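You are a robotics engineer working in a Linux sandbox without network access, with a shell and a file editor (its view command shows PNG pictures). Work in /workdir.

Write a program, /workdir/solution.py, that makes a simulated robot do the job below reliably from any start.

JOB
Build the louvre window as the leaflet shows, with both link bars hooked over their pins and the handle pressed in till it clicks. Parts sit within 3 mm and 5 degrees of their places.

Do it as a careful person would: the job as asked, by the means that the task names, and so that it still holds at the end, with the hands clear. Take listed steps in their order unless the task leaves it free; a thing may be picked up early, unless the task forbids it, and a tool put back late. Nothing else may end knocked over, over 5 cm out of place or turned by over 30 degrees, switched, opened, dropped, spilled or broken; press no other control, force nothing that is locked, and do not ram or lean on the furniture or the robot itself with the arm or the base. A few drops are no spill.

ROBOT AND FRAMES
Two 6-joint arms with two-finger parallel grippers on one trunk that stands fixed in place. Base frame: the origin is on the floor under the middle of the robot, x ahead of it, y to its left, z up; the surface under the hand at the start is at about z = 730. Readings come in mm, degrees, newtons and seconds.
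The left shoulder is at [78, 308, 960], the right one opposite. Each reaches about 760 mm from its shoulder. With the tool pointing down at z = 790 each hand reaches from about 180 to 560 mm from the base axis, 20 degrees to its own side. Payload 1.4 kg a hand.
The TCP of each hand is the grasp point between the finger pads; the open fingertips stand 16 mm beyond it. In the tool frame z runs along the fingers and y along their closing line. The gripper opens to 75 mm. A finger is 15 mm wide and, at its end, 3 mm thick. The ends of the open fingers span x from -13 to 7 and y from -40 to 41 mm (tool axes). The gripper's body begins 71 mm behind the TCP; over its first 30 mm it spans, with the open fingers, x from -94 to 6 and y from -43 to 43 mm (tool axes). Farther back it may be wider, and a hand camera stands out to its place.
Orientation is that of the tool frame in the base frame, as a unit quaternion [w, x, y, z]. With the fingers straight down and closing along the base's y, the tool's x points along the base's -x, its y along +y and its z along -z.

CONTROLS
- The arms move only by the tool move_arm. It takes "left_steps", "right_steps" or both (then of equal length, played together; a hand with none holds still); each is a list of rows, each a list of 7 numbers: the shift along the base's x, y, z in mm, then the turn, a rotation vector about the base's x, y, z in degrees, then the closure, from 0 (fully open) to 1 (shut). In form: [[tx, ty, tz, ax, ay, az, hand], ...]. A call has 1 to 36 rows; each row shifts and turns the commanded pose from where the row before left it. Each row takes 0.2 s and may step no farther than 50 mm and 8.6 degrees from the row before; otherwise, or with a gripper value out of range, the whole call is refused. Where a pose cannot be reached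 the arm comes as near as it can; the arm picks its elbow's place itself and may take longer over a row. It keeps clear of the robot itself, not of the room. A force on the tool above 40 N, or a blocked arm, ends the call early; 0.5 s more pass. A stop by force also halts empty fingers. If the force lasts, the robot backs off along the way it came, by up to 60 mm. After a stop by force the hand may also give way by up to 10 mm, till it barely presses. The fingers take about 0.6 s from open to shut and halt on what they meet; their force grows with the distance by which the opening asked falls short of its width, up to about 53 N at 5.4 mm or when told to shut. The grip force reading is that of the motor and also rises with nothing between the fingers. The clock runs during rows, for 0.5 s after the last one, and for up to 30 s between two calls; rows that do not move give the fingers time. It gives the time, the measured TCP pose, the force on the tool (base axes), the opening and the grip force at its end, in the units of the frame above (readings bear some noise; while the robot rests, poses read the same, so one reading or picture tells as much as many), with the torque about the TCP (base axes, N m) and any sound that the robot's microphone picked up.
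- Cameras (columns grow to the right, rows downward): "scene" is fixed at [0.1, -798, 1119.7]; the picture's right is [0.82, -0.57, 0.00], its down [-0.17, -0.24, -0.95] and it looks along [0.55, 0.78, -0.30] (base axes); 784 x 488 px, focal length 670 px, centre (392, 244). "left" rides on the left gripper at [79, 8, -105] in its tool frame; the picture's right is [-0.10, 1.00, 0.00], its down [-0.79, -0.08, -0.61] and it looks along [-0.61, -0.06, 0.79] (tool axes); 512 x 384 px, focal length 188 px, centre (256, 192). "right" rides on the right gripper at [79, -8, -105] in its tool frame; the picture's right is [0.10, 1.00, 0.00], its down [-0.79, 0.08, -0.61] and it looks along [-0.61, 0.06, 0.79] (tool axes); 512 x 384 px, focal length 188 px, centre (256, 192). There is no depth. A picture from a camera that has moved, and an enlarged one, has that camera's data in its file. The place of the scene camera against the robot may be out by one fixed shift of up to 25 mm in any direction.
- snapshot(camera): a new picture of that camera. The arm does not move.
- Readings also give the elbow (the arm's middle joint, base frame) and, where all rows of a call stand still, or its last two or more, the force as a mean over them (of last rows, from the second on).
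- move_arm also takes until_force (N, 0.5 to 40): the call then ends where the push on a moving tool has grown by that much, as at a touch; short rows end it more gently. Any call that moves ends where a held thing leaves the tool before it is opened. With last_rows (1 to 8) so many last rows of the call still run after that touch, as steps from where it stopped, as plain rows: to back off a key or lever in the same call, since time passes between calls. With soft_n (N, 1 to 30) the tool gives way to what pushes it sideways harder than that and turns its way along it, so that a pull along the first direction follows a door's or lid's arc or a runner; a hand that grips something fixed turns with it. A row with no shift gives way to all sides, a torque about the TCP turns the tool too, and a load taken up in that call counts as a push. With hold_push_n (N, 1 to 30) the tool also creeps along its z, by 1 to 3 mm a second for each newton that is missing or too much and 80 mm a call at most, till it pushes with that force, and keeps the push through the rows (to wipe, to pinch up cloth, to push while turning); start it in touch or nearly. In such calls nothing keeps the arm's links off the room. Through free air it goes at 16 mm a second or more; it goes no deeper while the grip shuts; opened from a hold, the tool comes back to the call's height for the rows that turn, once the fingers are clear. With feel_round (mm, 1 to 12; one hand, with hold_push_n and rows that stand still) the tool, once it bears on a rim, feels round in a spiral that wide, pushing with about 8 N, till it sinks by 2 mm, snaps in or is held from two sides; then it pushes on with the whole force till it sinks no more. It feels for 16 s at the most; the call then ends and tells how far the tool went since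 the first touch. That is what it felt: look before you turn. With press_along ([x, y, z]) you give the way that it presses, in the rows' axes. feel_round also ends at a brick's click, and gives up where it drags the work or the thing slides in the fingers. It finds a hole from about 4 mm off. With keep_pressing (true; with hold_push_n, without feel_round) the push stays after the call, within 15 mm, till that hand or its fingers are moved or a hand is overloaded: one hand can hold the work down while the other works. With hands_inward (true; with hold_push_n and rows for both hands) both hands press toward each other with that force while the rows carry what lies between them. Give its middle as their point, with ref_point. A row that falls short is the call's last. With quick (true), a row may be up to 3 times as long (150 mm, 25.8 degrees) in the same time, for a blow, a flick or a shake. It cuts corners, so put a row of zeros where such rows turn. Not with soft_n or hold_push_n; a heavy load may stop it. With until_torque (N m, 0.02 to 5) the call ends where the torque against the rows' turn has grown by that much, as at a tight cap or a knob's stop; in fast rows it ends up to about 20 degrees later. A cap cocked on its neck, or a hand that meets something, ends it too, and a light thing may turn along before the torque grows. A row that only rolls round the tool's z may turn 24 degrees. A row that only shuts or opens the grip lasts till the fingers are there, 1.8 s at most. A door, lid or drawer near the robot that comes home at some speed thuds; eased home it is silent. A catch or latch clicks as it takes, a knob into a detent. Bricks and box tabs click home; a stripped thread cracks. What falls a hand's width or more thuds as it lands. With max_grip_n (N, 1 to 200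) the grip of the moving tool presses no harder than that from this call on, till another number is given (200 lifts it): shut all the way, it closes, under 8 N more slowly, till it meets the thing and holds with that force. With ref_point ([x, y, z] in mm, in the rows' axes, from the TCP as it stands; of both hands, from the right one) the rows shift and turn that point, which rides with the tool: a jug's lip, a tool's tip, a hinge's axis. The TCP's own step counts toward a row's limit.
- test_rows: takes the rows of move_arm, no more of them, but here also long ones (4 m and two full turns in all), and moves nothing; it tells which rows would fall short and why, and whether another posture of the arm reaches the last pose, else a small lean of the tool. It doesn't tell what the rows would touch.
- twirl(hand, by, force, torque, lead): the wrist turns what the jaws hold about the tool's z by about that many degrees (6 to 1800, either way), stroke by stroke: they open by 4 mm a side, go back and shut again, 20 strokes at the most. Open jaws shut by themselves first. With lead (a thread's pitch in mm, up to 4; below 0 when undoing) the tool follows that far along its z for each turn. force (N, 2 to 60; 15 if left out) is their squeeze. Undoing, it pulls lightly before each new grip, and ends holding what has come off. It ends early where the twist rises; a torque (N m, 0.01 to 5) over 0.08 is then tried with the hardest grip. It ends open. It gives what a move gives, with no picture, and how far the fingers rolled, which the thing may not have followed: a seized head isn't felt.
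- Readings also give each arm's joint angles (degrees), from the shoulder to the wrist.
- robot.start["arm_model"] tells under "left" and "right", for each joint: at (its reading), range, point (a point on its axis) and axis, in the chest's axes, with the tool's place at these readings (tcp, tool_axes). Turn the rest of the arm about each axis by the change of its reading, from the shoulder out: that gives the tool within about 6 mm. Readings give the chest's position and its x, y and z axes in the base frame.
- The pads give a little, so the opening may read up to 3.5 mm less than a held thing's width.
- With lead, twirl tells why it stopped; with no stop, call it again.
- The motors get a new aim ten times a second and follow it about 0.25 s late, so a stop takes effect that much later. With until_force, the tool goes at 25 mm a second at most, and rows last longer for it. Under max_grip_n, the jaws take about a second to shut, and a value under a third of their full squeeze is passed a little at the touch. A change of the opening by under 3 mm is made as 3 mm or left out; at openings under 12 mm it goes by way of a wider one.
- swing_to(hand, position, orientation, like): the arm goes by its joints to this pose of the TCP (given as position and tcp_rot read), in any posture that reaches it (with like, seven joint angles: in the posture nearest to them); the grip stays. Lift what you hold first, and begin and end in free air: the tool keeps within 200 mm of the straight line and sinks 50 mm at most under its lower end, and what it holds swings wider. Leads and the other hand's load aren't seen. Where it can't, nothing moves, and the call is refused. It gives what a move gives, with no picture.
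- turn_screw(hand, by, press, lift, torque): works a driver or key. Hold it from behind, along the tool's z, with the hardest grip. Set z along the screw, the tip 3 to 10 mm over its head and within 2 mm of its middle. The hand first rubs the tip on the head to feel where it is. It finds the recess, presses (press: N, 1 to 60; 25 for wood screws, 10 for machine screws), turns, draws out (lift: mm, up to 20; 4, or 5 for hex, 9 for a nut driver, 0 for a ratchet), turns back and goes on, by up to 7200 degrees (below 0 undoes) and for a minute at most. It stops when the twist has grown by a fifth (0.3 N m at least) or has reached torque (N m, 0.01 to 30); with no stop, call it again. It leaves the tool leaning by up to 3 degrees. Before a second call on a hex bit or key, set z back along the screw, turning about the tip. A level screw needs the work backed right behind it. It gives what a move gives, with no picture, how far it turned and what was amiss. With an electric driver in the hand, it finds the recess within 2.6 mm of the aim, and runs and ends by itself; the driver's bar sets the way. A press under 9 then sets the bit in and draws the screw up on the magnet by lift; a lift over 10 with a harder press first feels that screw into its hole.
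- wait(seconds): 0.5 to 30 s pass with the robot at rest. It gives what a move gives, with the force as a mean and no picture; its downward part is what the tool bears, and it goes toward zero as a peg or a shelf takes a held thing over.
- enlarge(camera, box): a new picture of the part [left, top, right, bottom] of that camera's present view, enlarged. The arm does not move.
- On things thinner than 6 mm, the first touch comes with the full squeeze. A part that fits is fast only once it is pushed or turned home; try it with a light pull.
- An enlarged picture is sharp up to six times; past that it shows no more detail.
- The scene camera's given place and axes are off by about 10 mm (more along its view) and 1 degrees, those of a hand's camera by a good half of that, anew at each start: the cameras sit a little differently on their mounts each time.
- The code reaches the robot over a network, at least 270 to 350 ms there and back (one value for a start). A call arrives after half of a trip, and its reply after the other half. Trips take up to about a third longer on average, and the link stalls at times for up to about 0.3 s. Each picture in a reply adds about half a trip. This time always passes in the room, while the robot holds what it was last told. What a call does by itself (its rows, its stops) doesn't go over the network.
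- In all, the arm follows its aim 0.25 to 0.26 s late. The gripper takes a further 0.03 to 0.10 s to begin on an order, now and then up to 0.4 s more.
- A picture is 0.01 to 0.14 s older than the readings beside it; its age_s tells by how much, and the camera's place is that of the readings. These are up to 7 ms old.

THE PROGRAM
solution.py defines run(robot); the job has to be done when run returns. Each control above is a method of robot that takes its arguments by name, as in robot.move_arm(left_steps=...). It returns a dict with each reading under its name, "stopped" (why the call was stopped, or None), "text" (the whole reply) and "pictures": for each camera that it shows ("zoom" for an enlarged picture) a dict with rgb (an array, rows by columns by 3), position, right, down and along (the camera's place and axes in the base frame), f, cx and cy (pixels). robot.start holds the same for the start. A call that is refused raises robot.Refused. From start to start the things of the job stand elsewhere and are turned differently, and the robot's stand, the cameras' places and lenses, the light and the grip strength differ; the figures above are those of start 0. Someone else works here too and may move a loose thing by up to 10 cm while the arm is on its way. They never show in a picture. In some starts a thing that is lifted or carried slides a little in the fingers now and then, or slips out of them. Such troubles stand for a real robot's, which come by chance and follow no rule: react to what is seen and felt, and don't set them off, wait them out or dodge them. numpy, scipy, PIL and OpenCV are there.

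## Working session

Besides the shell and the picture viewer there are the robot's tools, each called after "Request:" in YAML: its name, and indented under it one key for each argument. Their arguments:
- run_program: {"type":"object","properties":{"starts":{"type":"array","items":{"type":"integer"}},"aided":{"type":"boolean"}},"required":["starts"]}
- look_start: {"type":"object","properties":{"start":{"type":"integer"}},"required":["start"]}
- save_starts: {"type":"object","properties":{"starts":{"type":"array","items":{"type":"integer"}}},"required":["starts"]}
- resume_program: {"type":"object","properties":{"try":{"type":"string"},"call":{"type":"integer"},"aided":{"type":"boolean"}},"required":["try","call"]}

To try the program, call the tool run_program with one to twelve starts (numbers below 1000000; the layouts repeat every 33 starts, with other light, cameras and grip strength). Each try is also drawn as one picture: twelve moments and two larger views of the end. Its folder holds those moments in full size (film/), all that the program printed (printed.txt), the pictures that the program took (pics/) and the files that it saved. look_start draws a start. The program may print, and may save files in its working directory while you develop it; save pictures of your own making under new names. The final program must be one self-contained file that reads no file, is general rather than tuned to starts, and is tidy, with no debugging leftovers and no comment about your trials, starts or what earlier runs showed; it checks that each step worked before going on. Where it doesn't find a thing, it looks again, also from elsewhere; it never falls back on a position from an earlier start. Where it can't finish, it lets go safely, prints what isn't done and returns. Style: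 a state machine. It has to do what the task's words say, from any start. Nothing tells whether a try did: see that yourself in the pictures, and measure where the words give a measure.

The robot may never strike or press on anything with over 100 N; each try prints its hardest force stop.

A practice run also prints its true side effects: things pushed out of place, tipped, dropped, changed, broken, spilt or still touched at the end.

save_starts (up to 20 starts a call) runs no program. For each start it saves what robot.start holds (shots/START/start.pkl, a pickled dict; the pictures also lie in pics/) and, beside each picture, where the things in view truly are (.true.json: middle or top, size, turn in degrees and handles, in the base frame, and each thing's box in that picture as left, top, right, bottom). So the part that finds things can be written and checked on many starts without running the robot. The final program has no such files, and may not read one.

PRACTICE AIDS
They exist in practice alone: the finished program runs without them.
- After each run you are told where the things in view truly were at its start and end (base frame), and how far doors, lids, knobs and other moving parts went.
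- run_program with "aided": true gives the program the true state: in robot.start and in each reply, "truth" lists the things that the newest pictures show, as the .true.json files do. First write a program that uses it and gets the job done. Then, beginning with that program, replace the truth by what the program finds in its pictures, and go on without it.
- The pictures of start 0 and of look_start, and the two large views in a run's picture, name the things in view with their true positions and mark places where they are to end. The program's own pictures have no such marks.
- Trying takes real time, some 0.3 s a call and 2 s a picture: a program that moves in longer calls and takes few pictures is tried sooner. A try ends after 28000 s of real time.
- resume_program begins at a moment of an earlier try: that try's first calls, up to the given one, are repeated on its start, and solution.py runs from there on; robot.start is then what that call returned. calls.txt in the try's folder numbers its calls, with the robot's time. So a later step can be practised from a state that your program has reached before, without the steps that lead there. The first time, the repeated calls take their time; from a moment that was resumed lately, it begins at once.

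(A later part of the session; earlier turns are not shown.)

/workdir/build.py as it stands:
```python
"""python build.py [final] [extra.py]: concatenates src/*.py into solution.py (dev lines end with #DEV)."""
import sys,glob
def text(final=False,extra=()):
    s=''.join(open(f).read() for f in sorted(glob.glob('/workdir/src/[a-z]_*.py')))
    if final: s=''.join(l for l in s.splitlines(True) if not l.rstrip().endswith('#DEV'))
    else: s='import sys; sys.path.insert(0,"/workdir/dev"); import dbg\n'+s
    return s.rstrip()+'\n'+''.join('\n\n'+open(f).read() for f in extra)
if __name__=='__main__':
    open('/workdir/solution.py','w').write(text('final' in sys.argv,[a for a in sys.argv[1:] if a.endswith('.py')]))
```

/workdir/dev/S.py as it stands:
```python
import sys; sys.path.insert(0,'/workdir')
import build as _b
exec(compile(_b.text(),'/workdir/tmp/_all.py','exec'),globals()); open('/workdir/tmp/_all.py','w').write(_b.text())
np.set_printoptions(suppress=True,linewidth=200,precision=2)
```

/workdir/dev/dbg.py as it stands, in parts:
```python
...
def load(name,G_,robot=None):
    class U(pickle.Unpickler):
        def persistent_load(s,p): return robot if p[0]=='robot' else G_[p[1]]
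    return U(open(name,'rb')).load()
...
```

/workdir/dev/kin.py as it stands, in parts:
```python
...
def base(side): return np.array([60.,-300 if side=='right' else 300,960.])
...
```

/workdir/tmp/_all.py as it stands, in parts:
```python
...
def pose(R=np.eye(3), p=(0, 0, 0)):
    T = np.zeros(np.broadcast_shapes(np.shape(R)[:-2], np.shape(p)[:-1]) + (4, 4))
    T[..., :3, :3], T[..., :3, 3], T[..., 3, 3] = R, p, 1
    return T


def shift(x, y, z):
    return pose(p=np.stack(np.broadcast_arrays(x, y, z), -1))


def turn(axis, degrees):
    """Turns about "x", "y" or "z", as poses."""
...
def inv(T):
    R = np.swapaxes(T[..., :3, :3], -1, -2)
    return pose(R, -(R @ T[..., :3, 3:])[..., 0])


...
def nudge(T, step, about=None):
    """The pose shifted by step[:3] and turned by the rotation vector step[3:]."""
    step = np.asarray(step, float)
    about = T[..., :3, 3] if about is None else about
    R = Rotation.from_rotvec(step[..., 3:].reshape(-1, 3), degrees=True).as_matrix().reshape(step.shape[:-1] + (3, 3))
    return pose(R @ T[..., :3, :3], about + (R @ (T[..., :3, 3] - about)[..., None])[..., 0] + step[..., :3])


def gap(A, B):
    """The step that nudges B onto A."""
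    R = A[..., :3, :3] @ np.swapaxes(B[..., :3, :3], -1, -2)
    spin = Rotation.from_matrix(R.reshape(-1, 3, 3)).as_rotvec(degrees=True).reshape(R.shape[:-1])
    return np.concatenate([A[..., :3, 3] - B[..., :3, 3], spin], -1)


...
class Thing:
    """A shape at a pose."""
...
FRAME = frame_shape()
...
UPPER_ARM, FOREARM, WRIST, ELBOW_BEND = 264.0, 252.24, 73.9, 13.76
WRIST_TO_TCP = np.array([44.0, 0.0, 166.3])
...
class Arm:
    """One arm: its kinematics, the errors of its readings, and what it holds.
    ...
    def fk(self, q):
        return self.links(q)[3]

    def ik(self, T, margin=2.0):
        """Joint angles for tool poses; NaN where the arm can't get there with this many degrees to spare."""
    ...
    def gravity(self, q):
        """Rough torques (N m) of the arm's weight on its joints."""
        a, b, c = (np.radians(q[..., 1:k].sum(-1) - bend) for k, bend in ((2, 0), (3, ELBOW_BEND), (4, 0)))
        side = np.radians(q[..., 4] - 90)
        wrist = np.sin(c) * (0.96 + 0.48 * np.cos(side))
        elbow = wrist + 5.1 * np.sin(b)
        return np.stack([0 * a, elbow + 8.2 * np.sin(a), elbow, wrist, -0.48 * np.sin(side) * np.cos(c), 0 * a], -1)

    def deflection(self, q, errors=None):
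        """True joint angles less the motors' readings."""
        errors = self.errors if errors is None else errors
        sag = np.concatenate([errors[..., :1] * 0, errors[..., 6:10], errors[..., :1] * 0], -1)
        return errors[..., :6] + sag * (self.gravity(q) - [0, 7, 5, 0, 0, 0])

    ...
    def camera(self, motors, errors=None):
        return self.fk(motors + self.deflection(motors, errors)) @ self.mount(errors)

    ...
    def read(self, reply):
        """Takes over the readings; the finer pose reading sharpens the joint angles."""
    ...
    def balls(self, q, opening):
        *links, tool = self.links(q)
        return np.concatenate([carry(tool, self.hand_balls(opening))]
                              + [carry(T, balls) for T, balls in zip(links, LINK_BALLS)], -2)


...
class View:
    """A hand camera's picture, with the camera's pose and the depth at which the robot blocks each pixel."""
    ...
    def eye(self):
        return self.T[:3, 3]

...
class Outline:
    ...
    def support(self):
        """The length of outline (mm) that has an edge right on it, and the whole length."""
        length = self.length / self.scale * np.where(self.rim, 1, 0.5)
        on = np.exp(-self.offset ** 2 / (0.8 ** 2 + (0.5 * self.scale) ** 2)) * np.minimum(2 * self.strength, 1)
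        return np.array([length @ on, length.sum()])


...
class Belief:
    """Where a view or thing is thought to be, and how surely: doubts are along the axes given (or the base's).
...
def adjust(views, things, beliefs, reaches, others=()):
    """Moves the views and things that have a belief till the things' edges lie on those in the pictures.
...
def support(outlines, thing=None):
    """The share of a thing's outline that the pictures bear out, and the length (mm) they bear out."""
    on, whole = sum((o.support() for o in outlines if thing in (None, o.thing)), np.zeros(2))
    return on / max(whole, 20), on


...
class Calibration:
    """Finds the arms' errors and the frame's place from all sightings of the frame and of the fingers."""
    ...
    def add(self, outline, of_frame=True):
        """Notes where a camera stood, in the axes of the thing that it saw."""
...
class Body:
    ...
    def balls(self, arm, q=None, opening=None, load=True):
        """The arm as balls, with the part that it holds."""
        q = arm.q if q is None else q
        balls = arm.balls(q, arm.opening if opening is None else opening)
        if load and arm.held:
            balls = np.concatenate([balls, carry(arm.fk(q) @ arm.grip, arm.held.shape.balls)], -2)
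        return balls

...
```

```bash
cd /workdir && cat > tmp/u4.py <<'EOF'
import sys,time; sys.path.insert(0,'dev')
from S import *
import S as SS, pickle
from scipy.optimize import least_squares
for st in (22,32,4,7):
    Sc,views,truth=dbg.load(f'tmp/d{st}.pkl',vars(SS))
    fr=[t for t in truth if 'frame' in t['name']][0]
    F0=shift(*fr['centre'][:2],730)@turn('z',fr['yaw'])
    for arm in Sc.arms:
        sg=Sc.calibration.sightings[arm]; motors=np.array([s[0] for s in sg]); seen=np.array([s[1] for s in sg]); W=np.array([s[2] for s in sg])
        for name,sb in (('nobase',[1e-3]*6),('xyz',[10]*3+[1e-3]*3),('all',[10]*3+[1]*3)):
            def res(x,raw=False):
                cam=nudge(arm.camera(motors,x[:16]),x[16:22],arm.base[:3,3]); F=nudge(F0,[x[22],x[23],0,0,0,x[24]])
                m=np.einsum('nij,nj->ni',W,gap(inv(F)@cam,seen))
                if raw: return (m**2).sum(1)
                m=m*((1+(m**2).sum(1,keepdims=True)/25)**-.25)
                return np.r_[m.ravel(),x/np.r_[Calibration.DOUBT,sb,.3,.3,.3]]
            r=least_squares(res,np.r_[arm.errors,np.zeros(9)]); x=r.x
            q=arm.ik(pose(np.diag([-1,1,-1.]),[400,-150*arm.sign,830]))
            e=gap(nudge(arm.fk(q+arm.deflection(q,x[:16])),x[16:22],arm.base[:3,3]),arm.fk(q))
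            print(st,arm.side[0],name,'%.0f'%(2*r.cost),np.round(x[:10],1),np.round(x[10:16],1),np.round(x[16:22],1),'tcp',np.round(e,1))
EOF
python tmp/u4.py | cut -c1-220
```

```text
22 l nobase 134 [ 2.2 -0.9  1.4 -3.5  2.2 -1.1  0.1 -0.1  0.3  0.1] [-0.3  3.1  5.6 -0.3 -0.2 -0.1] [-0.  0. -0.  0. -0. -0.] tcp [ 3.8 -9.3 -3.2  1.  -3.4 -3.3]
22 l xyz 104 [ 1.1 -0.4 -0.5 -2.3  2.3 -1.1  0.1 -0.   0.2  0.2] [-0.8  2.8  6.3 -0.3 -0.2 -0.1] [-9.5 -2.7 -5.4  0.  -0.  -0. ] tcp [ 2.2 -7.5 -3.9  1.  -3.7 -2.2]
22 l all 77 [ 0.8 -0.3 -0.4 -2.5  1.7 -0.8  0.  -0.   0.1  0.2] [-0.9  2.2  6.3 -0.2 -0.2 -0.1] [-9.3 -1.5 -4.4  0.5 -0.5 -0.3] tcp [ 2.7 -6.8 -2.5  1.  -3.9 -1.9]
22 r nobase 185 [-0.  -1.8  2.5 -2.9 -0.8  2.   0.1  0.1  0.7 -0.8] [  0.    5.8 -10.2   0.   -0.3  -0.1] [-0. -0.  0. -0. -0. -0.] tcp [-0.2  3.9 -1.3  1.5 -1.4 -2. ]
22 r xyz 126 [-0.8  0.1 -0.8 -1.4 -0.8  1.9  0.   0.2  0.5 -0.7] [ 0.8  3.2 -7.2  0.  -0.3 -0.1] [-12.5  -1.9  -0.7  -0.   -0.   -0. ] tcp [-1.4  1.1  0.2  1.5 -1.6 -2.6]
22 r all 104 [-0.5 -0.1 -0.3 -1.8 -1.3  2.1  0.   0.1  0.5 -0.3] [-0.   3.5 -7.8  0.  -0.3 -0.1] [-11.6  -2.3   0.1  -0.6  -0.2  -0.2] tcp [-1.6  0.6  0.5  1.4 -1.8 -2.7]
32 l nobase 78 [ 0.6  1.  -1.4  2.1  2.5 -0.6 -0.  -0.   0.4 -0.5] [-0.8 -6.2 12.8  0.1  0.1  0.2] [ 0. -0.  0.  0.  0. -0.] tcp [-1.1  4.4  0.6  2.9  0.5 -1.3]
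32 l xyz 35 [ 0.7 -0.4  0.2  1.9  2.5 -0.7  0.  -0.   0.3 -0.7] [-0.2 -5.3 11.   0.   0.2  0.2] [ 7.1 -3.2 -2.4  0.  -0.  -0. ] tcp [ 0.2  2.8  0.2  3.   0.7 -1.5]
32 l all 31 [ 0.5 -0.6  0.2  1.9  2.4 -0.6  0.  -0.   0.3 -0.5] [-0.2 -5.3 10.8  0.   0.2  0.2] [ 7.2 -3.  -2.3  0.2  0.2 -0.2] tcp [ 0.3  3.   0.1  3.   0.7 -1.4]
32 r nobase 78 [-1.5  1.4 -1.4  3.2 -1.5 -0.7 -0.1 -0.1  0.1  0.3] [ 3.6 -1.9 -4.1 -0.4 -0.5 -0.5] [ 0.  0.  0. -0. -0. -0.] tcp [-4.5 -7.7  1.1  0.4  3.2 -0.8]
32 r xyz 36 [-0.8  0.1  0.6  2.6 -1.4 -0.6 -0.1 -0.  -0.2  0.1] [ 3.4 -0.2 -7.4 -0.5 -0.4 -0.5] [10.8 -0.2 -0.9 -0.  -0.  -0. ] tcp [-2.  -6.5  0.2  0.2  3.4 -0.2]
32 r all 21 [-0.5  0.1  0.7  2.4 -1.9 -0.3 -0.   0.   0.1 -0. ] [ 2.9  0.2 -8.7 -0.4 -0.5 -0.5] [12.  -0.2 -2.5 -0.4 -0.5 -0.2] tcp [-0.3 -5.9 -0.6  0.2  3.1 -0.5]
4 l nobase 40 [ 1.3 -0.1  0.6 -1.   2.4 -0.9 -0.   0.   0.4  0.8] [-2.5  1.3  5.4  0.2 -0.5 -0.3] [ 0. -0. -0.  0. -0. -0.] tcp [ 0.2 -0.8 -2.4  2.1 -1.4 -2.2]
4 l xyz 35 [ 0.8 -0.3  0.2 -0.3  2.5 -1.   0.  -0.   0.4  0.8] [-2.2  1.8  4.6  0.2 -0.6 -0.3] [-0.4 -3.4 -3.7  0.  -0.  -0. ] tcp [ 1.1 -1.1 -3.4  2.2 -1.3 -1.8]
4 l all 26 [ 0.6  0.2  0.2 -0.4  2.4 -0.9  0.  -0.   0.3  0.3] [-1.9  1.7  4.8  0.2 -0.6 -0.4] [-0.3 -3.  -4.1  0.1 -0.6 -0.3] tcp [ 1.  -0.5 -3.5  2.3 -1.4 -1.7]
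4 r nobase 88 [-2.   1.2 -1.7  3.6 -1.5  0.4  0.2  0.1  0.5  0.2] [ 1.6 -3.7  1.7  0.3 -0.  -0.1] [ 0.  0.  0. -0. -0. -0.] tcp [ -4.6 -10.2  -0.9   0.1   3.8  -2.5]
4 r xyz 71 [-1.1  0.1  0.3  2.7 -1.5  0.6  0.2  0.1  0.3  0.1] [ 1.3 -0.9 -1.   0.4 -0.  -0.1] [10.4 -0.8 -1.4 -0.  -0.  -0. ] tcp [-1.6 -7.8 -3.5  0.1  3.9 -1.8]
4 r all 42 [-0.7 -0.   0.   3.2 -2.   0.9  0.1  0.1  0.2  0.3] [ 0.9 -1.3 -2.6  0.3  0.   0. ] [11.2 -0.9 -4.9 -0.7 -0.4 -0.3] tcp [-0.3 -7.  -2.  -0.1  3.5 -2. ]
7 l nobase 70 [ 0.1 -1.7  2.4 -2.5  0.8  5.1  0.1  0.1  0.   0.1] [ 3.4  1.2 -3.  -0.2  0.  -0.4] [-0.  0. -0.  0. -0. -0.] tcp [ 0.5 -2.5 -0.5  0.1 -1.8  4.9]
7 l xyz 35 [-0.4 -0.4  0.5 -2.   0.8  5.2 -0.   0.1 -0.   0.3] [ 2.3 -0.1 -1.4 -0.2  0.  -0.4] [-9.3  0.5  0.3  0.  -0.   0. ] tcp [-1.1 -1.3 -0.1 -0.  -2.1  5.6]
7 l all 15 [-0.2  0.2  0.6 -2.   0.3  5.4  0.   0.1  0.2 -0.1] [ 3.  -0.4 -1.6 -0.1  0.1 -0.3] [-8.3  1.  -0.4  0.3 -0.9  0.1] tcp [-0.9 -1.2 -0.3  0.  -2.1  5.7]
7 r nobase 66 [ 0.5 -0.3  0.7 -1.2  0.3 -4.2  0.  -0.1  0.1 -0.1] [ 2.9  3.9  0.2  0.1  0.3 -0.1] [-0. -0.  0. -0. -0.  0.] tcp [ 0.  -1.2 -2.3 -0.1 -0.7  4.7]
7 r xyz 61 [ 0.1  0.5  0.1 -1.3  0.3 -4.3  0.  -0.1  0.2 -0.1] [ 3.1  2.4  2.1  0.1  0.3 -0.1] [-4.9 -0.7  3.3 -0.  -0.   0. ] tcp [-1.5 -2.6 -1.  -0.1 -0.7  4.4]
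7 r all 37 [ 0.2  0.2  0.2 -1.3 -0.3 -3.9 -0.   0.   0.5  0.2] [ 2.6  2.9  1.1  0.1  0.1 -0.2] [-3.2 -1.8  1.6 -0.7 -0.4  0.1] tcp [ 0.6 -2.4 -0.1 -0.1 -1.2  4.1]
```

```bash
cd /workdir && cat tmp/f5.py; cat tmp/t2.py; python - <<'EOF'
import pickle
d=pickle.load(open('/workdir/runs/007_start9/log_left.pkl','rb')); print(type(d),len(d)); e=d[0]; print(type(e), e.keys() if hasattr(e,'keys') else [type(x) for x in e])
EOF
cat dev/base.py | head -60
```

```text
import sys,pickle; sys.path.insert(0,'dev')
from calib import *; from kin import *; from base import q2R
from scipy.optimize import least_squares
np.set_printoptions(suppress=True,linewidth=200,precision=2)
exec(open('tmp/f3.py').read().split("O=[o")[1].split('\n',1)[1].split('for s in (9')[0])
S=frame_shape(FG); O=pickle.load(open('tmp/camfits.pkl','rb')); ims=[]
for s in (9,17,19,22):
  for side in ('right','left'):
    E=[e for e in pickle.load(open(f'runs/007_start{s}/log_{side}.pkl','rb')) if e['tag'].startswith('frame') and any(t['name']=='louvre frame' for t in e['truth'])]
    D=[o for o in O if o['start']==s and o['side']==side]; V=[]
    for e,o in zip(E,D):
        v=View(e['pic']); finger_mask(v,side); v.T=o['T']; V.append(v)
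        r=o['read']; o['tool']=pose(q2R(r[side+'_tcp_rot']),r[side+'_position']); o['qq']=ik(side,o['tool'][:3,3],o['tool'][:3,:3]); o['tau']=axes(side,o['qq']); o['mount']=inv(o['tool'])@o['T0']
    def model(x,o):
        dq=x[:6].copy(); dq[1:5]+=x[15:19]*o['tau'][1:5]
        p,R,_=fk(side,o['qq']+dq); T=pose(R,p)@o['mount']@nudge(np.eye(4),x[6:12])
        return nudge(T,np.r_[x[12:14],0,0,0,x[14]],o['F'][:3,3])
    def res(x,D): return np.r_[np.ravel([gap(o['T'],model(x,o))*[1,1,1,4,4,4] for o in D]),x[:6]*.05,x[6:9]*.1,x[9:12]*.5,x[12:14]*2,x[14]*2,x[15:]*.5]
    for it in range(3):
        f=least_squares(res,np.zeros(19),args=([o for o in D if o['q'][0]>.7],),loss='soft_l1')
        for v,o in zip(V,D):
            v.T=model(f.x,o); o['q']=fit_cam(v,[(S,o['F'])],(3,3,2,2,1.5,1.5),sig=(9,9,9,3,3,3)); o['T']=v.T
    R=np.array([gap(o['T'],model(f.x,o)) for o in D])
    print(s,side,'rms',np.sqrt((R**2).mean(0)),'dq',f.x[:6],'mount',f.x[6:12],'fr',f.x[12:15],'k',f.x[15:]); print('      q',np.sort([o['q'][0] for o in D])[::3])
    k=np.argmin([o['q'][0] for o in D]); ims.append(draw(V[k],[(S,D[k]['F'])],1))
pickle.dump(O,open('tmp/camfits2.pkl','wb')); show(ims[:6],3)
import sys,pickle,time; sys.path.insert(0,'dev')
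from S import *
ims=[]
for s,side,idx in ((9,'right',(0,5)),(17,'left',(0,4)),(19,'right',(2,8)),(22,'left',(1,3))):
    E=[e for e in pickle.load(open(f'runs/007_start{s}/log_{side}.pkl','rb')) if e['tag'].startswith('frame')]
    st=pickle.load(open(f'shots/{s}/start.pkl','rb')); arm=Arm(side,st)
    for k in idx:
        arm.read(E[k]['read']); v=View(E[k]['pic'],arm,arm.balls(arm.q,75)); t=time.time()
        C=sweep([v],FRAME,FRAME_TOP,np.array([400.,50]),220,np.arange(0,180,3),slack=1.3); t1=time.time(); R=[]; T0=v.T
        for T in C:
            v.T=T0; th=Thing(FRAME,T); O=adjust([v],[th],[Belief(v,[20,20,20,4,4,4])],(10,8,6,5,4,3,2,2)); R.append((support(O),v.T,O))
        b=max(R,key=lambda r:r[0][1]); v.T=b[1]
        print(s,side,k,'%.1f %.1f'%(t1-t,time.time()-t1),[('%.2f %d'%r[0]) for r in R],gap(v.T,T0)); ims.append(dbg.draw(v,b[2],1))
dbg.show(ims,3)
<class 'list'> 25
<class 'dict'> dict_keys(['tag', 'pic', 'side', 'read', 'truth'])
import numpy as np, time, pickle, os
from scipy.spatial.transform import Rotation as Rot
def q2R(q): return Rot.from_quat([q[1],q[2],q[3],q[0]]).as_matrix()
def R2q(R):
    x,y,z,w=Rot.from_matrix(R).as_quat(); return [float(w),float(x),float(y),float(z)]
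def rv(v): return Rot.from_rotvec(np.radians(v)).as_matrix()
def torv(R): return np.degrees(Rot.from_matrix(R).as_rotvec())
DOWN=np.diag([-1.,1,-1])
class Arm:
    def __init__(s,robot,side):
        s.robot=robot;s.side=side;s.r=robot.start
        s.p,s.R=s.meas(); s.g=0.0
    def meas(s): return np.array(s.r[s.side+'_position']),q2R(s.r[s.side+'_tcp_rot'])
    def rows(s,p,R=None,g=None,step=30,turn=8,hold=0):
        R=s.R if R is None else R; g=s.g if g is None else g
        d=np.array(p)-s.p; w=torv(R@s.R.T)
        n=int(max(1,np.ceil(np.linalg.norm(d)/step),np.ceil(np.linalg.norm(w)/turn)))
        s.p=np.array(p,float);s.R=R;s.g=g
        return [[*map(float,d/n),*map(float,w/n),g]]*n+[[0,0,0,0,0,0,g]]*hold
    def go(s,p,R=None,g=None,step=30,turn=8,hold=0,**kw):
        t=time.time()
        s.r=s.robot.move_arm(**{s.side+'_steps':s.rows(p,R,g,step,turn,hold)},**kw)
        mp,mR=s.meas()
        print(s.side,'go',np.round(s.p,1),'err',np.round(mp-s.p,1),np.round(torv(mR@s.R.T),1),'F',s.r[s.side+'_contact_force'],'w',s.r[s.side+'_width'],s.r['stopped'],list(s.r['pictures']),'rt %.1f'%(time.time()-t),'t',s.r['time'])
        return s.r
from kin import *
def cam_in_tool(r,side):
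    c=r['pictures'][side]; R=q2R(r[side+'_tcp_rot'])
    return R.T@(c['position']-np.array(r[side+'_position'])), R.T@np.array([c['right'],c['down'],c['along']]).T
def proj(c,P):
    P=np.atleast_2d(P)-c['position']; z=P@c['along']
    return np.stack([c['cx']+c['f']*(P@c['right'])/z,c['cy']+c['f']*(P@c['down'])/z],-1)
class Looker(Arm):
    def __init__(s,robot,side):
        super().__init__(robot,side); s.cp,s.cR=cam_in_tool(robot.start,side); s.log=[]
    def jgo(s,p,R,g=None):
        q0=ik(s.side,s.p,s.R);q1=ik(s.side,p,R); assert ok(q1),q1
        n=int(np.ceil(max(np.abs(q1-q0).max()/5,np.linalg.norm(p-s.p)/35,np.linalg.norm(torv(R@s.R.T))/6,1)))
        rows=[]
        for k in range(1,n+1):
            pp,RR,_=fk(s.side,q0+(q1-q0)*k/n); pp=s.p+(p-s.p)/(n-k+1)
            rows+=s.rows(pp,RR,g,step=49,turn=8.5)
        for k in range(0,len(rows),36): s.r=s.robot.move_arm(**{s.side+'_steps':rows[k:k+36]})
        mp,mR=s.meas(); print('jgo',np.round(q1),np.round(mp-s.p,1),s.r['stopped'])
    def cam(s):
        p,R=s.meas(); C=R@s.cR
        return dict(position=p+R@s.cp,right=C[:,0],down=C[:,1],along=C[:,2],f=188.,cx=256.,cy=192.)
    def pose_for(s,T,R,D,v=-25):
        ray=R@s.cR@Rx(-v)@[0,0,1]
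        return np.array(T)-D*ray-R@s.cp
    def zoom(s,T,w,tag=''):
        u,v=proj(s.cam(),T)[0]; h=w*0.75
        l=int(np.clip(u-w/2,0,512-w));t=int(np.clip(v-h/2,0,384-h))
        r=s.robot.enlarge(camera=s.side,box=[l,t,int(l+w),int(t+h)]); s.save(r['pictures']['zoom'],r,tag); return r
    def snap(s,tag=''):
        r=s.robot.snapshot(camera=s.side); s.save(r['pictures'][s.side],r,tag); return r
    def save(s,pic,r,tag):
        s.log.append(dict(tag=tag,pic=pic,side=s.side,read={k:v for k,v in s.r.items() if k.startswith(s.side)},truth=r.get('truth')))
        pickle.dump(s.log,open('log_%s.pkl'%s.side,'wb'))
def swing(A,p,R):
```

```bash
cd /workdir && cat > tmp/u5.py <<'EOF'
import sys,time; sys.path.insert(0,'dev')
from S import *
import S as SS, pickle
O=pickle.load(open('tmp/camfits2.pkl','rb')); DATA=[]
for s in (9,17,19,22):
  st=pickle.load(open(f'shots/{s}/start.pkl','rb'))
  for side in ('right','left'):
    E=[e for e in pickle.load(open(f'runs/007_start{s}/log_{side}.pkl','rb')) if e['tag'].startswith('frame') and any(t['name']=='louvre frame' for t in e['truth'])]
    D=[o for o in O if o['start']==s and o['side']==side]; arm=Arm(side,st); C=Calibration([arm]); sh=[]
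    fr=[t for t in E[0]['truth'] if t['name']=='louvre frame'][0]; F0=shift(*fr['centre'][:2],730)@turn('z',fr['yaw'])
    for e,o in zip(E,D):
        arm.read(e['read']); v=View(e['pic'],arm,arm.balls(arm.q,arm.opening)); v.T=o['T']
        out=adjust([v],[Thing(FRAME,F0)],[Belief(v,[9,9,9,3,3,3])],(3,2,2,1.5,1.5)); sh.append(support(out)[0])
        if sh[-1]>.66: C.add(out[0])
    print(s,side,np.round(sh,2)); DATA.append((s,side,arm.drawn_mount,arm.base,F0,C.sightings[arm]))
for st in (22,32,4,7):
    Sc,views,truth=dbg.load(f'tmp/d{st}.pkl',vars(SS))
    fr=[t for t in truth if 'frame' in t['name']][0]; F0=shift(*fr['centre'][:2],730)@turn('z',fr['yaw'])
    for arm in Sc.arms: DATA.append((st,arm.side,arm.drawn_mount,arm.base,F0,Sc.calibration.sightings[arm]))
pickle.dump(DATA,open('tmp/sight.pkl','wb'))
EOF
python tmp/u5.py
cat > tmp/u6.py <<'EOF'
import sys,time; sys.path.insert(0,'dev')
from S import *
import pickle
DATA=pickle.load(open('tmp/sight.pkl','rb')); st=pickle.load(open('shots/0/start.pkl','rb'))
A={s:Arm(s,st) for s in('left','right')}
names=[f'{l}.{a}' for l in('base','j1','j2','j3','j4','j5','cam') for a in('x','y','z','rx','ry','rz')]+['sag2','sag3','sag4','sag5','fx','fy','fyaw']
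I=np.eye(4)
def model(side,mount,base,F0,motors,x):
    arm=A[side]; sg=arm.sign; P=x[:42].reshape(7,6)*[1,sg,1,sg,1,sg]; N=[nudge(I,p) for p in P]
    q=(motors+np.r_[0,x[42:46],0]*(arm.gravity(motors)-[0,7,5,0,0,0])).T
    T=base@N[0]@turn('z',sg*q[0])@shift(20,0,0)@N[1]@turn('y',q[1])@shift(0,0,UPPER_ARM)@N[2]@turn('y',q[2]-ELBOW_BEND)@shift(0,0,FOREARM)@N[3]@turn('y',q[3]+ELBOW_BEND)@shift(0,0,WRIST)@N[4]@turn('x',sg*(q[4]-90))@N[5]@turn('z',sg*q[5])@shift(*WRIST_TO_TCP)@mount@nudge(I,x[36:42])
    return inv(nudge(F0,[x[46],x[47],0,0,0,x[48]]))@T
s0=np.array(([3,3,3,.5,.5,.5]*6+[4,4,4,.5,.5,.5]+[.08,.15,.5,.5,.3,.3,.3]),float)
for k in('j3.ry','j4.rx','j5.rz'): s0[names.index(k)]=2.5
def lin(d,x):
    s,side,mount,base,F0,sg=d; motors=np.array([s[0] for s in sg]); seen=np.array([s[1] for s in sg]); W=np.array([s[2] for s in sg])
    f=lambda x:np.einsum('nij,nj->ni',W,gap(model(side,mount,base,F0,motors,x),seen))
    r=f(x); w=(1+(r**2).sum(1,keepdims=True)/25)**-.5
    J=np.array([((f(x+1e-3*e)-r)*w).ravel()/1e-3 for e in np.eye(len(x))]).T
    return J,(r*w).ravel()-J@x,r
X=np.zeros((len(DATA),49)); s=s0.copy(); mu=np.zeros(49)
for outer in range(5):
    L=[lin(d,x) for d,x in zip(DATA,X)]
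    for it in range(1 if outer<3 else 300):
        V=[]
        for k,(J,r,_) in enumerate(L):
            C=np.linalg.inv(J.T@J/.6+np.diag(1/s**2)); X[k]=C@(-J.T@r/.6); V.append(np.diag(C))
        if outer>=3:
            g=1-np.array(V)/s**2; s=np.sqrt((X**2).sum(0)/np.maximum(g.sum(0),1e-9)).clip(1e-3); s[46:]=.3
print('chi',np.round([np.median((l[2]**2).sum(1)) for l in L],1))
for k,n in enumerate(names):
    if s[k]>.05: print('%8s %5.2f'%(n,s[k]),np.round(X[:,k],1))
EOF
python tmp/u6.py
```

```text
9 right [0.73 0.8  0.78 0.73 0.67 0.84 0.79 0.83 0.77 0.85 0.76 0.78 0.8  0.47 0.28 0.78 0.8  0.79 0.8  0.78]
9 left [0.84 0.78 0.81 0.81 0.56 0.75 0.79 0.83 0.81 0.79 0.84 0.74 0.83 0.77 0.66 0.79 0.8  0.74 0.78 0.8 ]
17 right [0.74 0.79 0.83 0.73 0.75 0.63 0.78 0.81 0.81 0.76 0.83 0.78 0.83 0.75 0.77 0.76 0.74 0.75 0.82 0.84]
17 left [0.78 0.77 0.79 0.82 0.78 0.83 0.82 0.76 0.74 0.67 0.83 0.7  0.8  0.79 0.77 0.79 0.81 0.88 0.77 0.77]
19 right [0.75 0.78 0.77 0.79 0.78 0.71 0.62 0.72 0.78 0.76 0.78 0.77 0.81 0.81 0.78 0.73 0.72 0.77 0.75 0.71]
19 left [0.37 0.41 0.8  0.31 0.29 0.27 0.79 0.63 0.82 0.69 0.79 0.47 0.73 0.65 0.48 0.79 0.75 0.85 0.79 0.49]
22 right [0.8  0.79 0.8  0.79 0.86 0.53 0.75 0.78 0.79 0.75 0.8  0.53 0.79 0.79 0.6  0.77 0.8  0.77 0.72 0.71]
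22 left [0.6  0.58 0.69 0.84 0.72 0.74 0.45 0.41 0.74 0.68 0.81 0.63 0.8  0.54 0.44 0.47 0.46 0.8  0.58 0.5 ]
chi [6.4 2.6 3.1 2.6 2.6 2.4 2.  4.3 4.1 7.8 1.1 1.4 1.9 3.8 1.  4.4]
  base.x  8.57 [ -2.9   0.8  -2.7  -5.7   0.1 -16.1  -9.4  -9.9  -8.1 -11.5   8.2  12.    0.9  11.8  -8.9  -3.3]
  base.y  1.62 [-1.8 -1.1  0.1 -0.6 -1.4  0.2 -0.7  0.5  1.7 -1.3  1.4 -0.2  2.  -0.4 -0.7 -0.7]
 base.rx  0.46 [-0.3 -0.1 -0.2 -0.3 -0.3 -0.3 -0.5 -0.5 -0.6 -0.6 -0.2 -0.4 -0.1 -0.9 -0.3 -0.6]
 base.ry  0.44 [-0.6 -0.1 -0.7 -0.6 -0.3 -0.3 -0.2 -0.3 -0.4 -0.3  0.1 -0.3 -0.4 -0.2 -0.7 -0.3]
 base.rz  0.79 [-0.2 -0.3 -0.1  0.5 -0.7 -0.1 -0.9  1.2  1.3 -0.8  1.  -0.8  1.1 -1.  -0.4  0.1]
    j1.x  1.28 [ 0.3  0.5 -1.2  0.8 -0.  -0.6 -1.4 -1.3 -1.5 -0.1 -1.   0.  -0.9 -0.7 -0.1 -0.1]
   j1.rx  0.19 [ 0.2 -0.1  0.3 -0.   0.2 -0.   0.2  0.2 -0.  -0.   0.  -0.1  0.   0.2  0.  -0.1]
   j1.ry  0.21 [ 0.2 -0.1  0.1  0.3 -0.  -0.1  0.   0.  -0.1 -0.  -0.1  0.1  0.1  0.3  0.   0. ]
    j2.z  1.32 [ 0.1  0.5  0.3 -0.   0.8 -0.5  0.3  0.6 -1.8 -0.4 -0.9 -1.6 -2.3 -1.7 -0.2 -0.1]
   j2.rx  0.06 [-0.  -0.  -0.1 -0.1  0.1 -0.  -0.  -0.  -0.   0.  -0.   0.  -0.   0.   0.   0. ]
   j2.rz  0.12 [-0.  -0.  -0.  -0.1 -0.   0.   0.2 -0.  -0.2 -0.  -0.   0.  -0.1  0.  -0.   0.1]
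    j3.x  2.19 [ 2.5  2.6  2.6  1.2  1.8  1.7  0.1  2.   0.6 -0.9 -0.2  3.3  2.5  1.3  2.5  0.2]
    j3.z  0.51 [-0.1  0.1 -0.1 -0.1  0.1 -0.1 -0.1 -0.7 -0.1 -0.2  0.   0.1 -0.1 -0.2  0.1 -0. ]
   j3.ry  2.17 [-0.3  0.3 -0.8 -1.4  0.4 -4.3 -2.  -3.5 -3.2 -2.1  1.7  3.  -0.3  2.9 -1.4 -1. ]
   j3.rz  0.05 [-0.  -0.  -0.1 -0.  -0.   0.   0.   0.   0.   0.   0.  -0.   0.   0.  -0.   0. ]
   j4.rx  1.44 [-0.  -1.2 -0.   1.3 -1.4  0.  -0.9  1.9  1.6 -1.4  2.4 -1.9  2.4 -1.8  0.3 -0.2]
    j5.y  0.40 [ 0.1 -0.1  0.1  0.   0.1 -0.   0.3  0.2  0.1 -0.1 -0.1  0.   0.1  0.1  0.   0.5]
    j5.z  3.17 [-1.6 -3.1 -2.5  0.3  0.8 -1.8 -3.1 -0.1 -0.9 -3.4  4.5 -1.2 -1.   0.2  0.1 -1.9]
   j5.ry  0.07 [ 0.1 -0.   0.  -0.   0.   0.  -0.  -0.  -0.   0.   0.  -0.   0.  -0.1 -0.   0. ]
   j5.rz  2.26 [ 3.4 -0.5  1.   1.3  0.9  2.5  2.  -0.9 -0.9  2.1 -0.7 -0.4 -0.9  0.9  5.5 -4. ]
   cam.x  2.86 [ 1.7 -0.3 -0.6 -5.5  3.5 -6.4  1.1 -0.5 -0.6 -0.  -0.3  3.1 -2.2  0.6  3.   2.8]
   cam.y  2.35 [ 1.3  2.1  1.9 -1.7  0.3  3.5  1.5  1.6  2.1  1.9 -2.6 -0.5  1.9 -0.8 -0.4  2.1]
   cam.z  6.10 [-0.8 -3.2 -1.7 -7.1  5.5  9.7 -6.9  7.5  6.7 -5.8  7.4 -8.1  5.3 -3.2 -1.6  2.2]
  cam.rx  0.25 [ 0.6  0.   0.2  0.4  0.2 -0.   0.  -0.1 -0.2  0.   0.  -0.4  0.2  0.2 -0.1  0.1]
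  cam.ry  0.36 [ 0.1 -0.1 -0.1  0.2  0.3 -0.3 -0.3 -0.4 -0.3 -0.3  0.2 -0.5 -0.6  0.  -0.   0.1]
  cam.rz  0.34 [ 0.1 -0.1  0.   0.3  0.1 -0.  -0.2 -0.2 -0.1 -0.1  0.2 -0.5 -0.3  0.  -0.3 -0.1]
    sag4  0.39 [0.4 0.3 0.7 0.2 0.3 0.2 0.5 0.1 0.  0.6 0.3 0.2 0.3 0.3 0.2 0.5]
    sag5  0.60 [-0.3 -0.9  0.1 -0.6 -0.7 -0.3  0.4  0.4  0.3 -0.4 -0.7  0.1  0.7  0.7 -0.   0.2]
      fx  0.30 [ 0. -0.  0.  0. -0.  0.  0.  0.  0.  0. -0. -0. -0. -0.  0.  0.]
      fy  0.30 [ 0.1 -0.  -0.  -0.   0.   0.   0.   0.   0.1  0.   0.   0.   0.1  0.  -0.   0. ]
    fyaw  0.30 [-0.3  0.2  0.1  0.1 -0.1 -0.1  0.1  0.  -0.1 -0.  -0.1 -0.  -0.2 -0.   0.  -0.1]
```

```bash
cd /workdir && python - <<'EOF'
s=open('tmp/u6.py').read()
s=s.replace("'fx','fy','fyaw']","'fx','fy','fyaw','k4','k5','k6','comp4','comp5']").replace("[.08,.15,.5,.5,.3,.3,.3])","[.08,.15,.5,.5,.3,.3,.3,2,2,2,2,2])").replace("49)","54)").replace("s[46:]=.3","s[46:49]=.3")
s=s.replace("@shift(*WRIST_TO_TCP)@mount@nudge(I,x[36:42])\n","""@shift(*WRIST_TO_TCP)
    T0=arm.fk(motors); T1=arm.fk(motors+np.r_[0,0,0,x[49:52]]); T[:,:3,:3]=T1[:,:3,:3]@np.swapaxes(T0[:,:3,:3],1,2)@T[:,:3,:3]
    T[:,:3,3]+=(arm.fk(motors+np.r_[0,0,0,x[52:54],0])-T0)[:,:3,3]
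    T=T@mount@nudge(I,x[36:42])
""")
open('tmp/u7.py','w').write(s)
EOF
python tmp/u7.py
```

```text
chi [6.4 2.5 3.2 2.6 2.4 2.3 2.1 3.7 4.1 7.7 1.  1.5 2.  3.9 1.1 4.8]
  base.x  8.63 [ -3.    0.7  -2.7  -5.9   0.1 -16.1  -9.5 -10.5  -8.  -11.5   8.2  12.1   0.9  11.9  -8.7  -3.4]
  base.y  1.63 [-1.9 -1.1  0.2 -0.6 -1.3  0.3 -0.7  0.2  1.7 -1.3  1.5 -0.3  2.1 -0.5 -0.7 -0.7]
 base.rx  0.44 [-0.3 -0.2 -0.2 -0.3 -0.4 -0.4 -0.5 -0.3 -0.5 -0.6 -0.2 -0.4 -0.  -0.8 -0.3 -0.5]
 base.ry  0.43 [-0.6 -0.1 -0.7 -0.6 -0.3 -0.3 -0.2 -0.2 -0.4 -0.3  0.1 -0.3 -0.4 -0.2 -0.7 -0.2]
    j1.x  1.27 [ 0.3  0.6 -1.2  0.6  0.1 -0.5 -1.4 -1.5 -1.5 -0.2 -1.   0.1 -0.9 -0.7 -0.1 -0.2]
   j1.rx  0.20 [ 0.2 -0.   0.3 -0.   0.3 -0.   0.2  0.2 -0.  -0.  -0.  -0.1 -0.   0.2  0.  -0.1]
   j1.ry  0.20 [ 0.1 -0.1  0.1  0.3 -0.  -0.1  0.   0.  -0.1 -0.  -0.1  0.1  0.1  0.3  0.1  0. ]
   j1.rz  0.78 [-0.2 -0.3 -0.2  0.5 -0.7 -0.1 -0.9  1.   1.3 -0.8  1.  -0.8  1.  -1.  -0.4 -0. ]
    j2.z  1.28 [ 0.1  0.5  0.2 -0.   0.8 -0.5  0.4  0.7 -1.8 -0.3 -0.6 -1.5 -2.2 -1.6 -0.1 -0.1]
   j2.rx  0.06 [-0.  -0.  -0.  -0.1  0.1 -0.  -0.  -0.  -0.   0.  -0.  -0.  -0.   0.   0.   0. ]
   j2.rz  0.12 [-0.  -0.  -0.  -0.1 -0.   0.   0.2 -0.1 -0.2 -0.  -0.  -0.  -0.1  0.  -0.   0. ]
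    j3.x  2.20 [ 2.5  2.6  2.6  1.2  1.8  1.6 -0.   2.   0.6 -1.  -0.3  3.3  2.6  1.4  2.5  0.3]
   j3.ry  2.17 [-0.3  0.3 -0.8 -1.5  0.4 -4.2 -2.  -3.5 -3.1 -2.   1.7  3.  -0.3  3.  -1.4 -1. ]
   j3.rz  0.07 [-0.  -0.  -0.1 -0.  -0.   0.   0.   0.   0.   0.   0.  -0.   0.   0.  -0.   0. ]
   j4.rx  1.39 [ 0.1 -1.  -0.1  1.3 -1.3  0.1 -1.   1.4  1.4 -1.2  2.4 -2.   2.3 -1.9  0.3 -0.6]
    j5.z  3.07 [-1.5 -2.9 -2.3  0.3  0.7 -1.7 -3.   0.1 -0.8 -3.2  4.3 -1.2 -0.9  0.3  0.  -1.6]
   j5.rx  0.08 [ 0. -0. -0.  0. -0.  0. -0.  0.  0. -0.  0. -0.  0. -0.  0. -0.]
   j5.ry  0.06 [ 0.1 -0.   0.  -0.   0.   0.  -0.  -0.  -0.   0.   0.  -0.   0.  -0.  -0.   0. ]
   j5.rz  2.27 [ 3.4 -0.5  1.   1.3  1.   2.5  2.  -1.  -0.9  2.1 -0.7 -0.4 -0.9  0.8  5.5 -4.1]
   cam.x  2.86 [ 1.7 -0.3 -0.6 -5.5  3.5 -6.4  1.1 -0.5 -0.6 -0.  -0.3  3.1 -2.1  0.4  3.1  2.8]
   cam.y  2.39 [ 1.3  2.2  2.  -1.7  0.3  3.6  1.6  1.6  2.1  2.1 -2.7 -0.5  1.9 -0.9 -0.3  2.2]
   cam.z  6.10 [-0.8 -3.3 -1.8 -7.1  5.5  9.6 -7.   7.5  6.6 -5.8  7.6 -8.1  5.1 -3.2 -1.6  1.9]
  cam.rx  0.25 [ 0.6  0.   0.2  0.4  0.2 -0.   0.  -0.1 -0.2  0.   0.  -0.4  0.2  0.2 -0.1  0.1]
  cam.ry  0.36 [ 0.1 -0.1 -0.1  0.2  0.3 -0.3 -0.3 -0.4 -0.3 -0.3  0.2 -0.6 -0.6  0.  -0.   0.1]
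  cam.rz  0.33 [ 0.1 -0.   0.   0.3  0.1 -0.  -0.2 -0.2 -0.1 -0.1  0.2 -0.5 -0.3  0.  -0.3 -0.1]
    sag4  0.39 [0.4 0.3 0.7 0.2 0.3 0.2 0.4 0.1 0.  0.6 0.3 0.2 0.3 0.3 0.2 0.5]
    sag5  0.60 [-0.3 -0.9  0.1 -0.6 -0.7 -0.3  0.4  0.3  0.3 -0.4 -0.6  0.1  0.7  0.7 -0.   0.2]
      fx  0.30 [ 0. -0.  0.  0. -0.  0.  0.  0.  0.  0. -0. -0. -0. -0.  0.  0.]
      fy  0.30 [ 0.1 -0.  -0.  -0.   0.   0.   0.   0.   0.1  0.   0.1  0.   0.1  0.  -0.   0. ]
    fyaw  0.30 [-0.3  0.1  0.1  0.1 -0.1 -0.1  0.1  0.1 -0.1 -0.  -0.2 -0.  -0.2 -0.   0.  -0.1]
      k4  0.13 [ 0.   0.  -0.   0.  -0.  -0.1 -0.   0.  -0.1 -0.1 -0.1 -0.  -0.  -0.1 -0.   0. ]
      k5  0.32 [-0.1 -0.2  0.2  0.1 -0.1 -0.1  0.   0.6  0.2 -0.1 -0.   0.1  0.1  0.2  0.   0.4]
```

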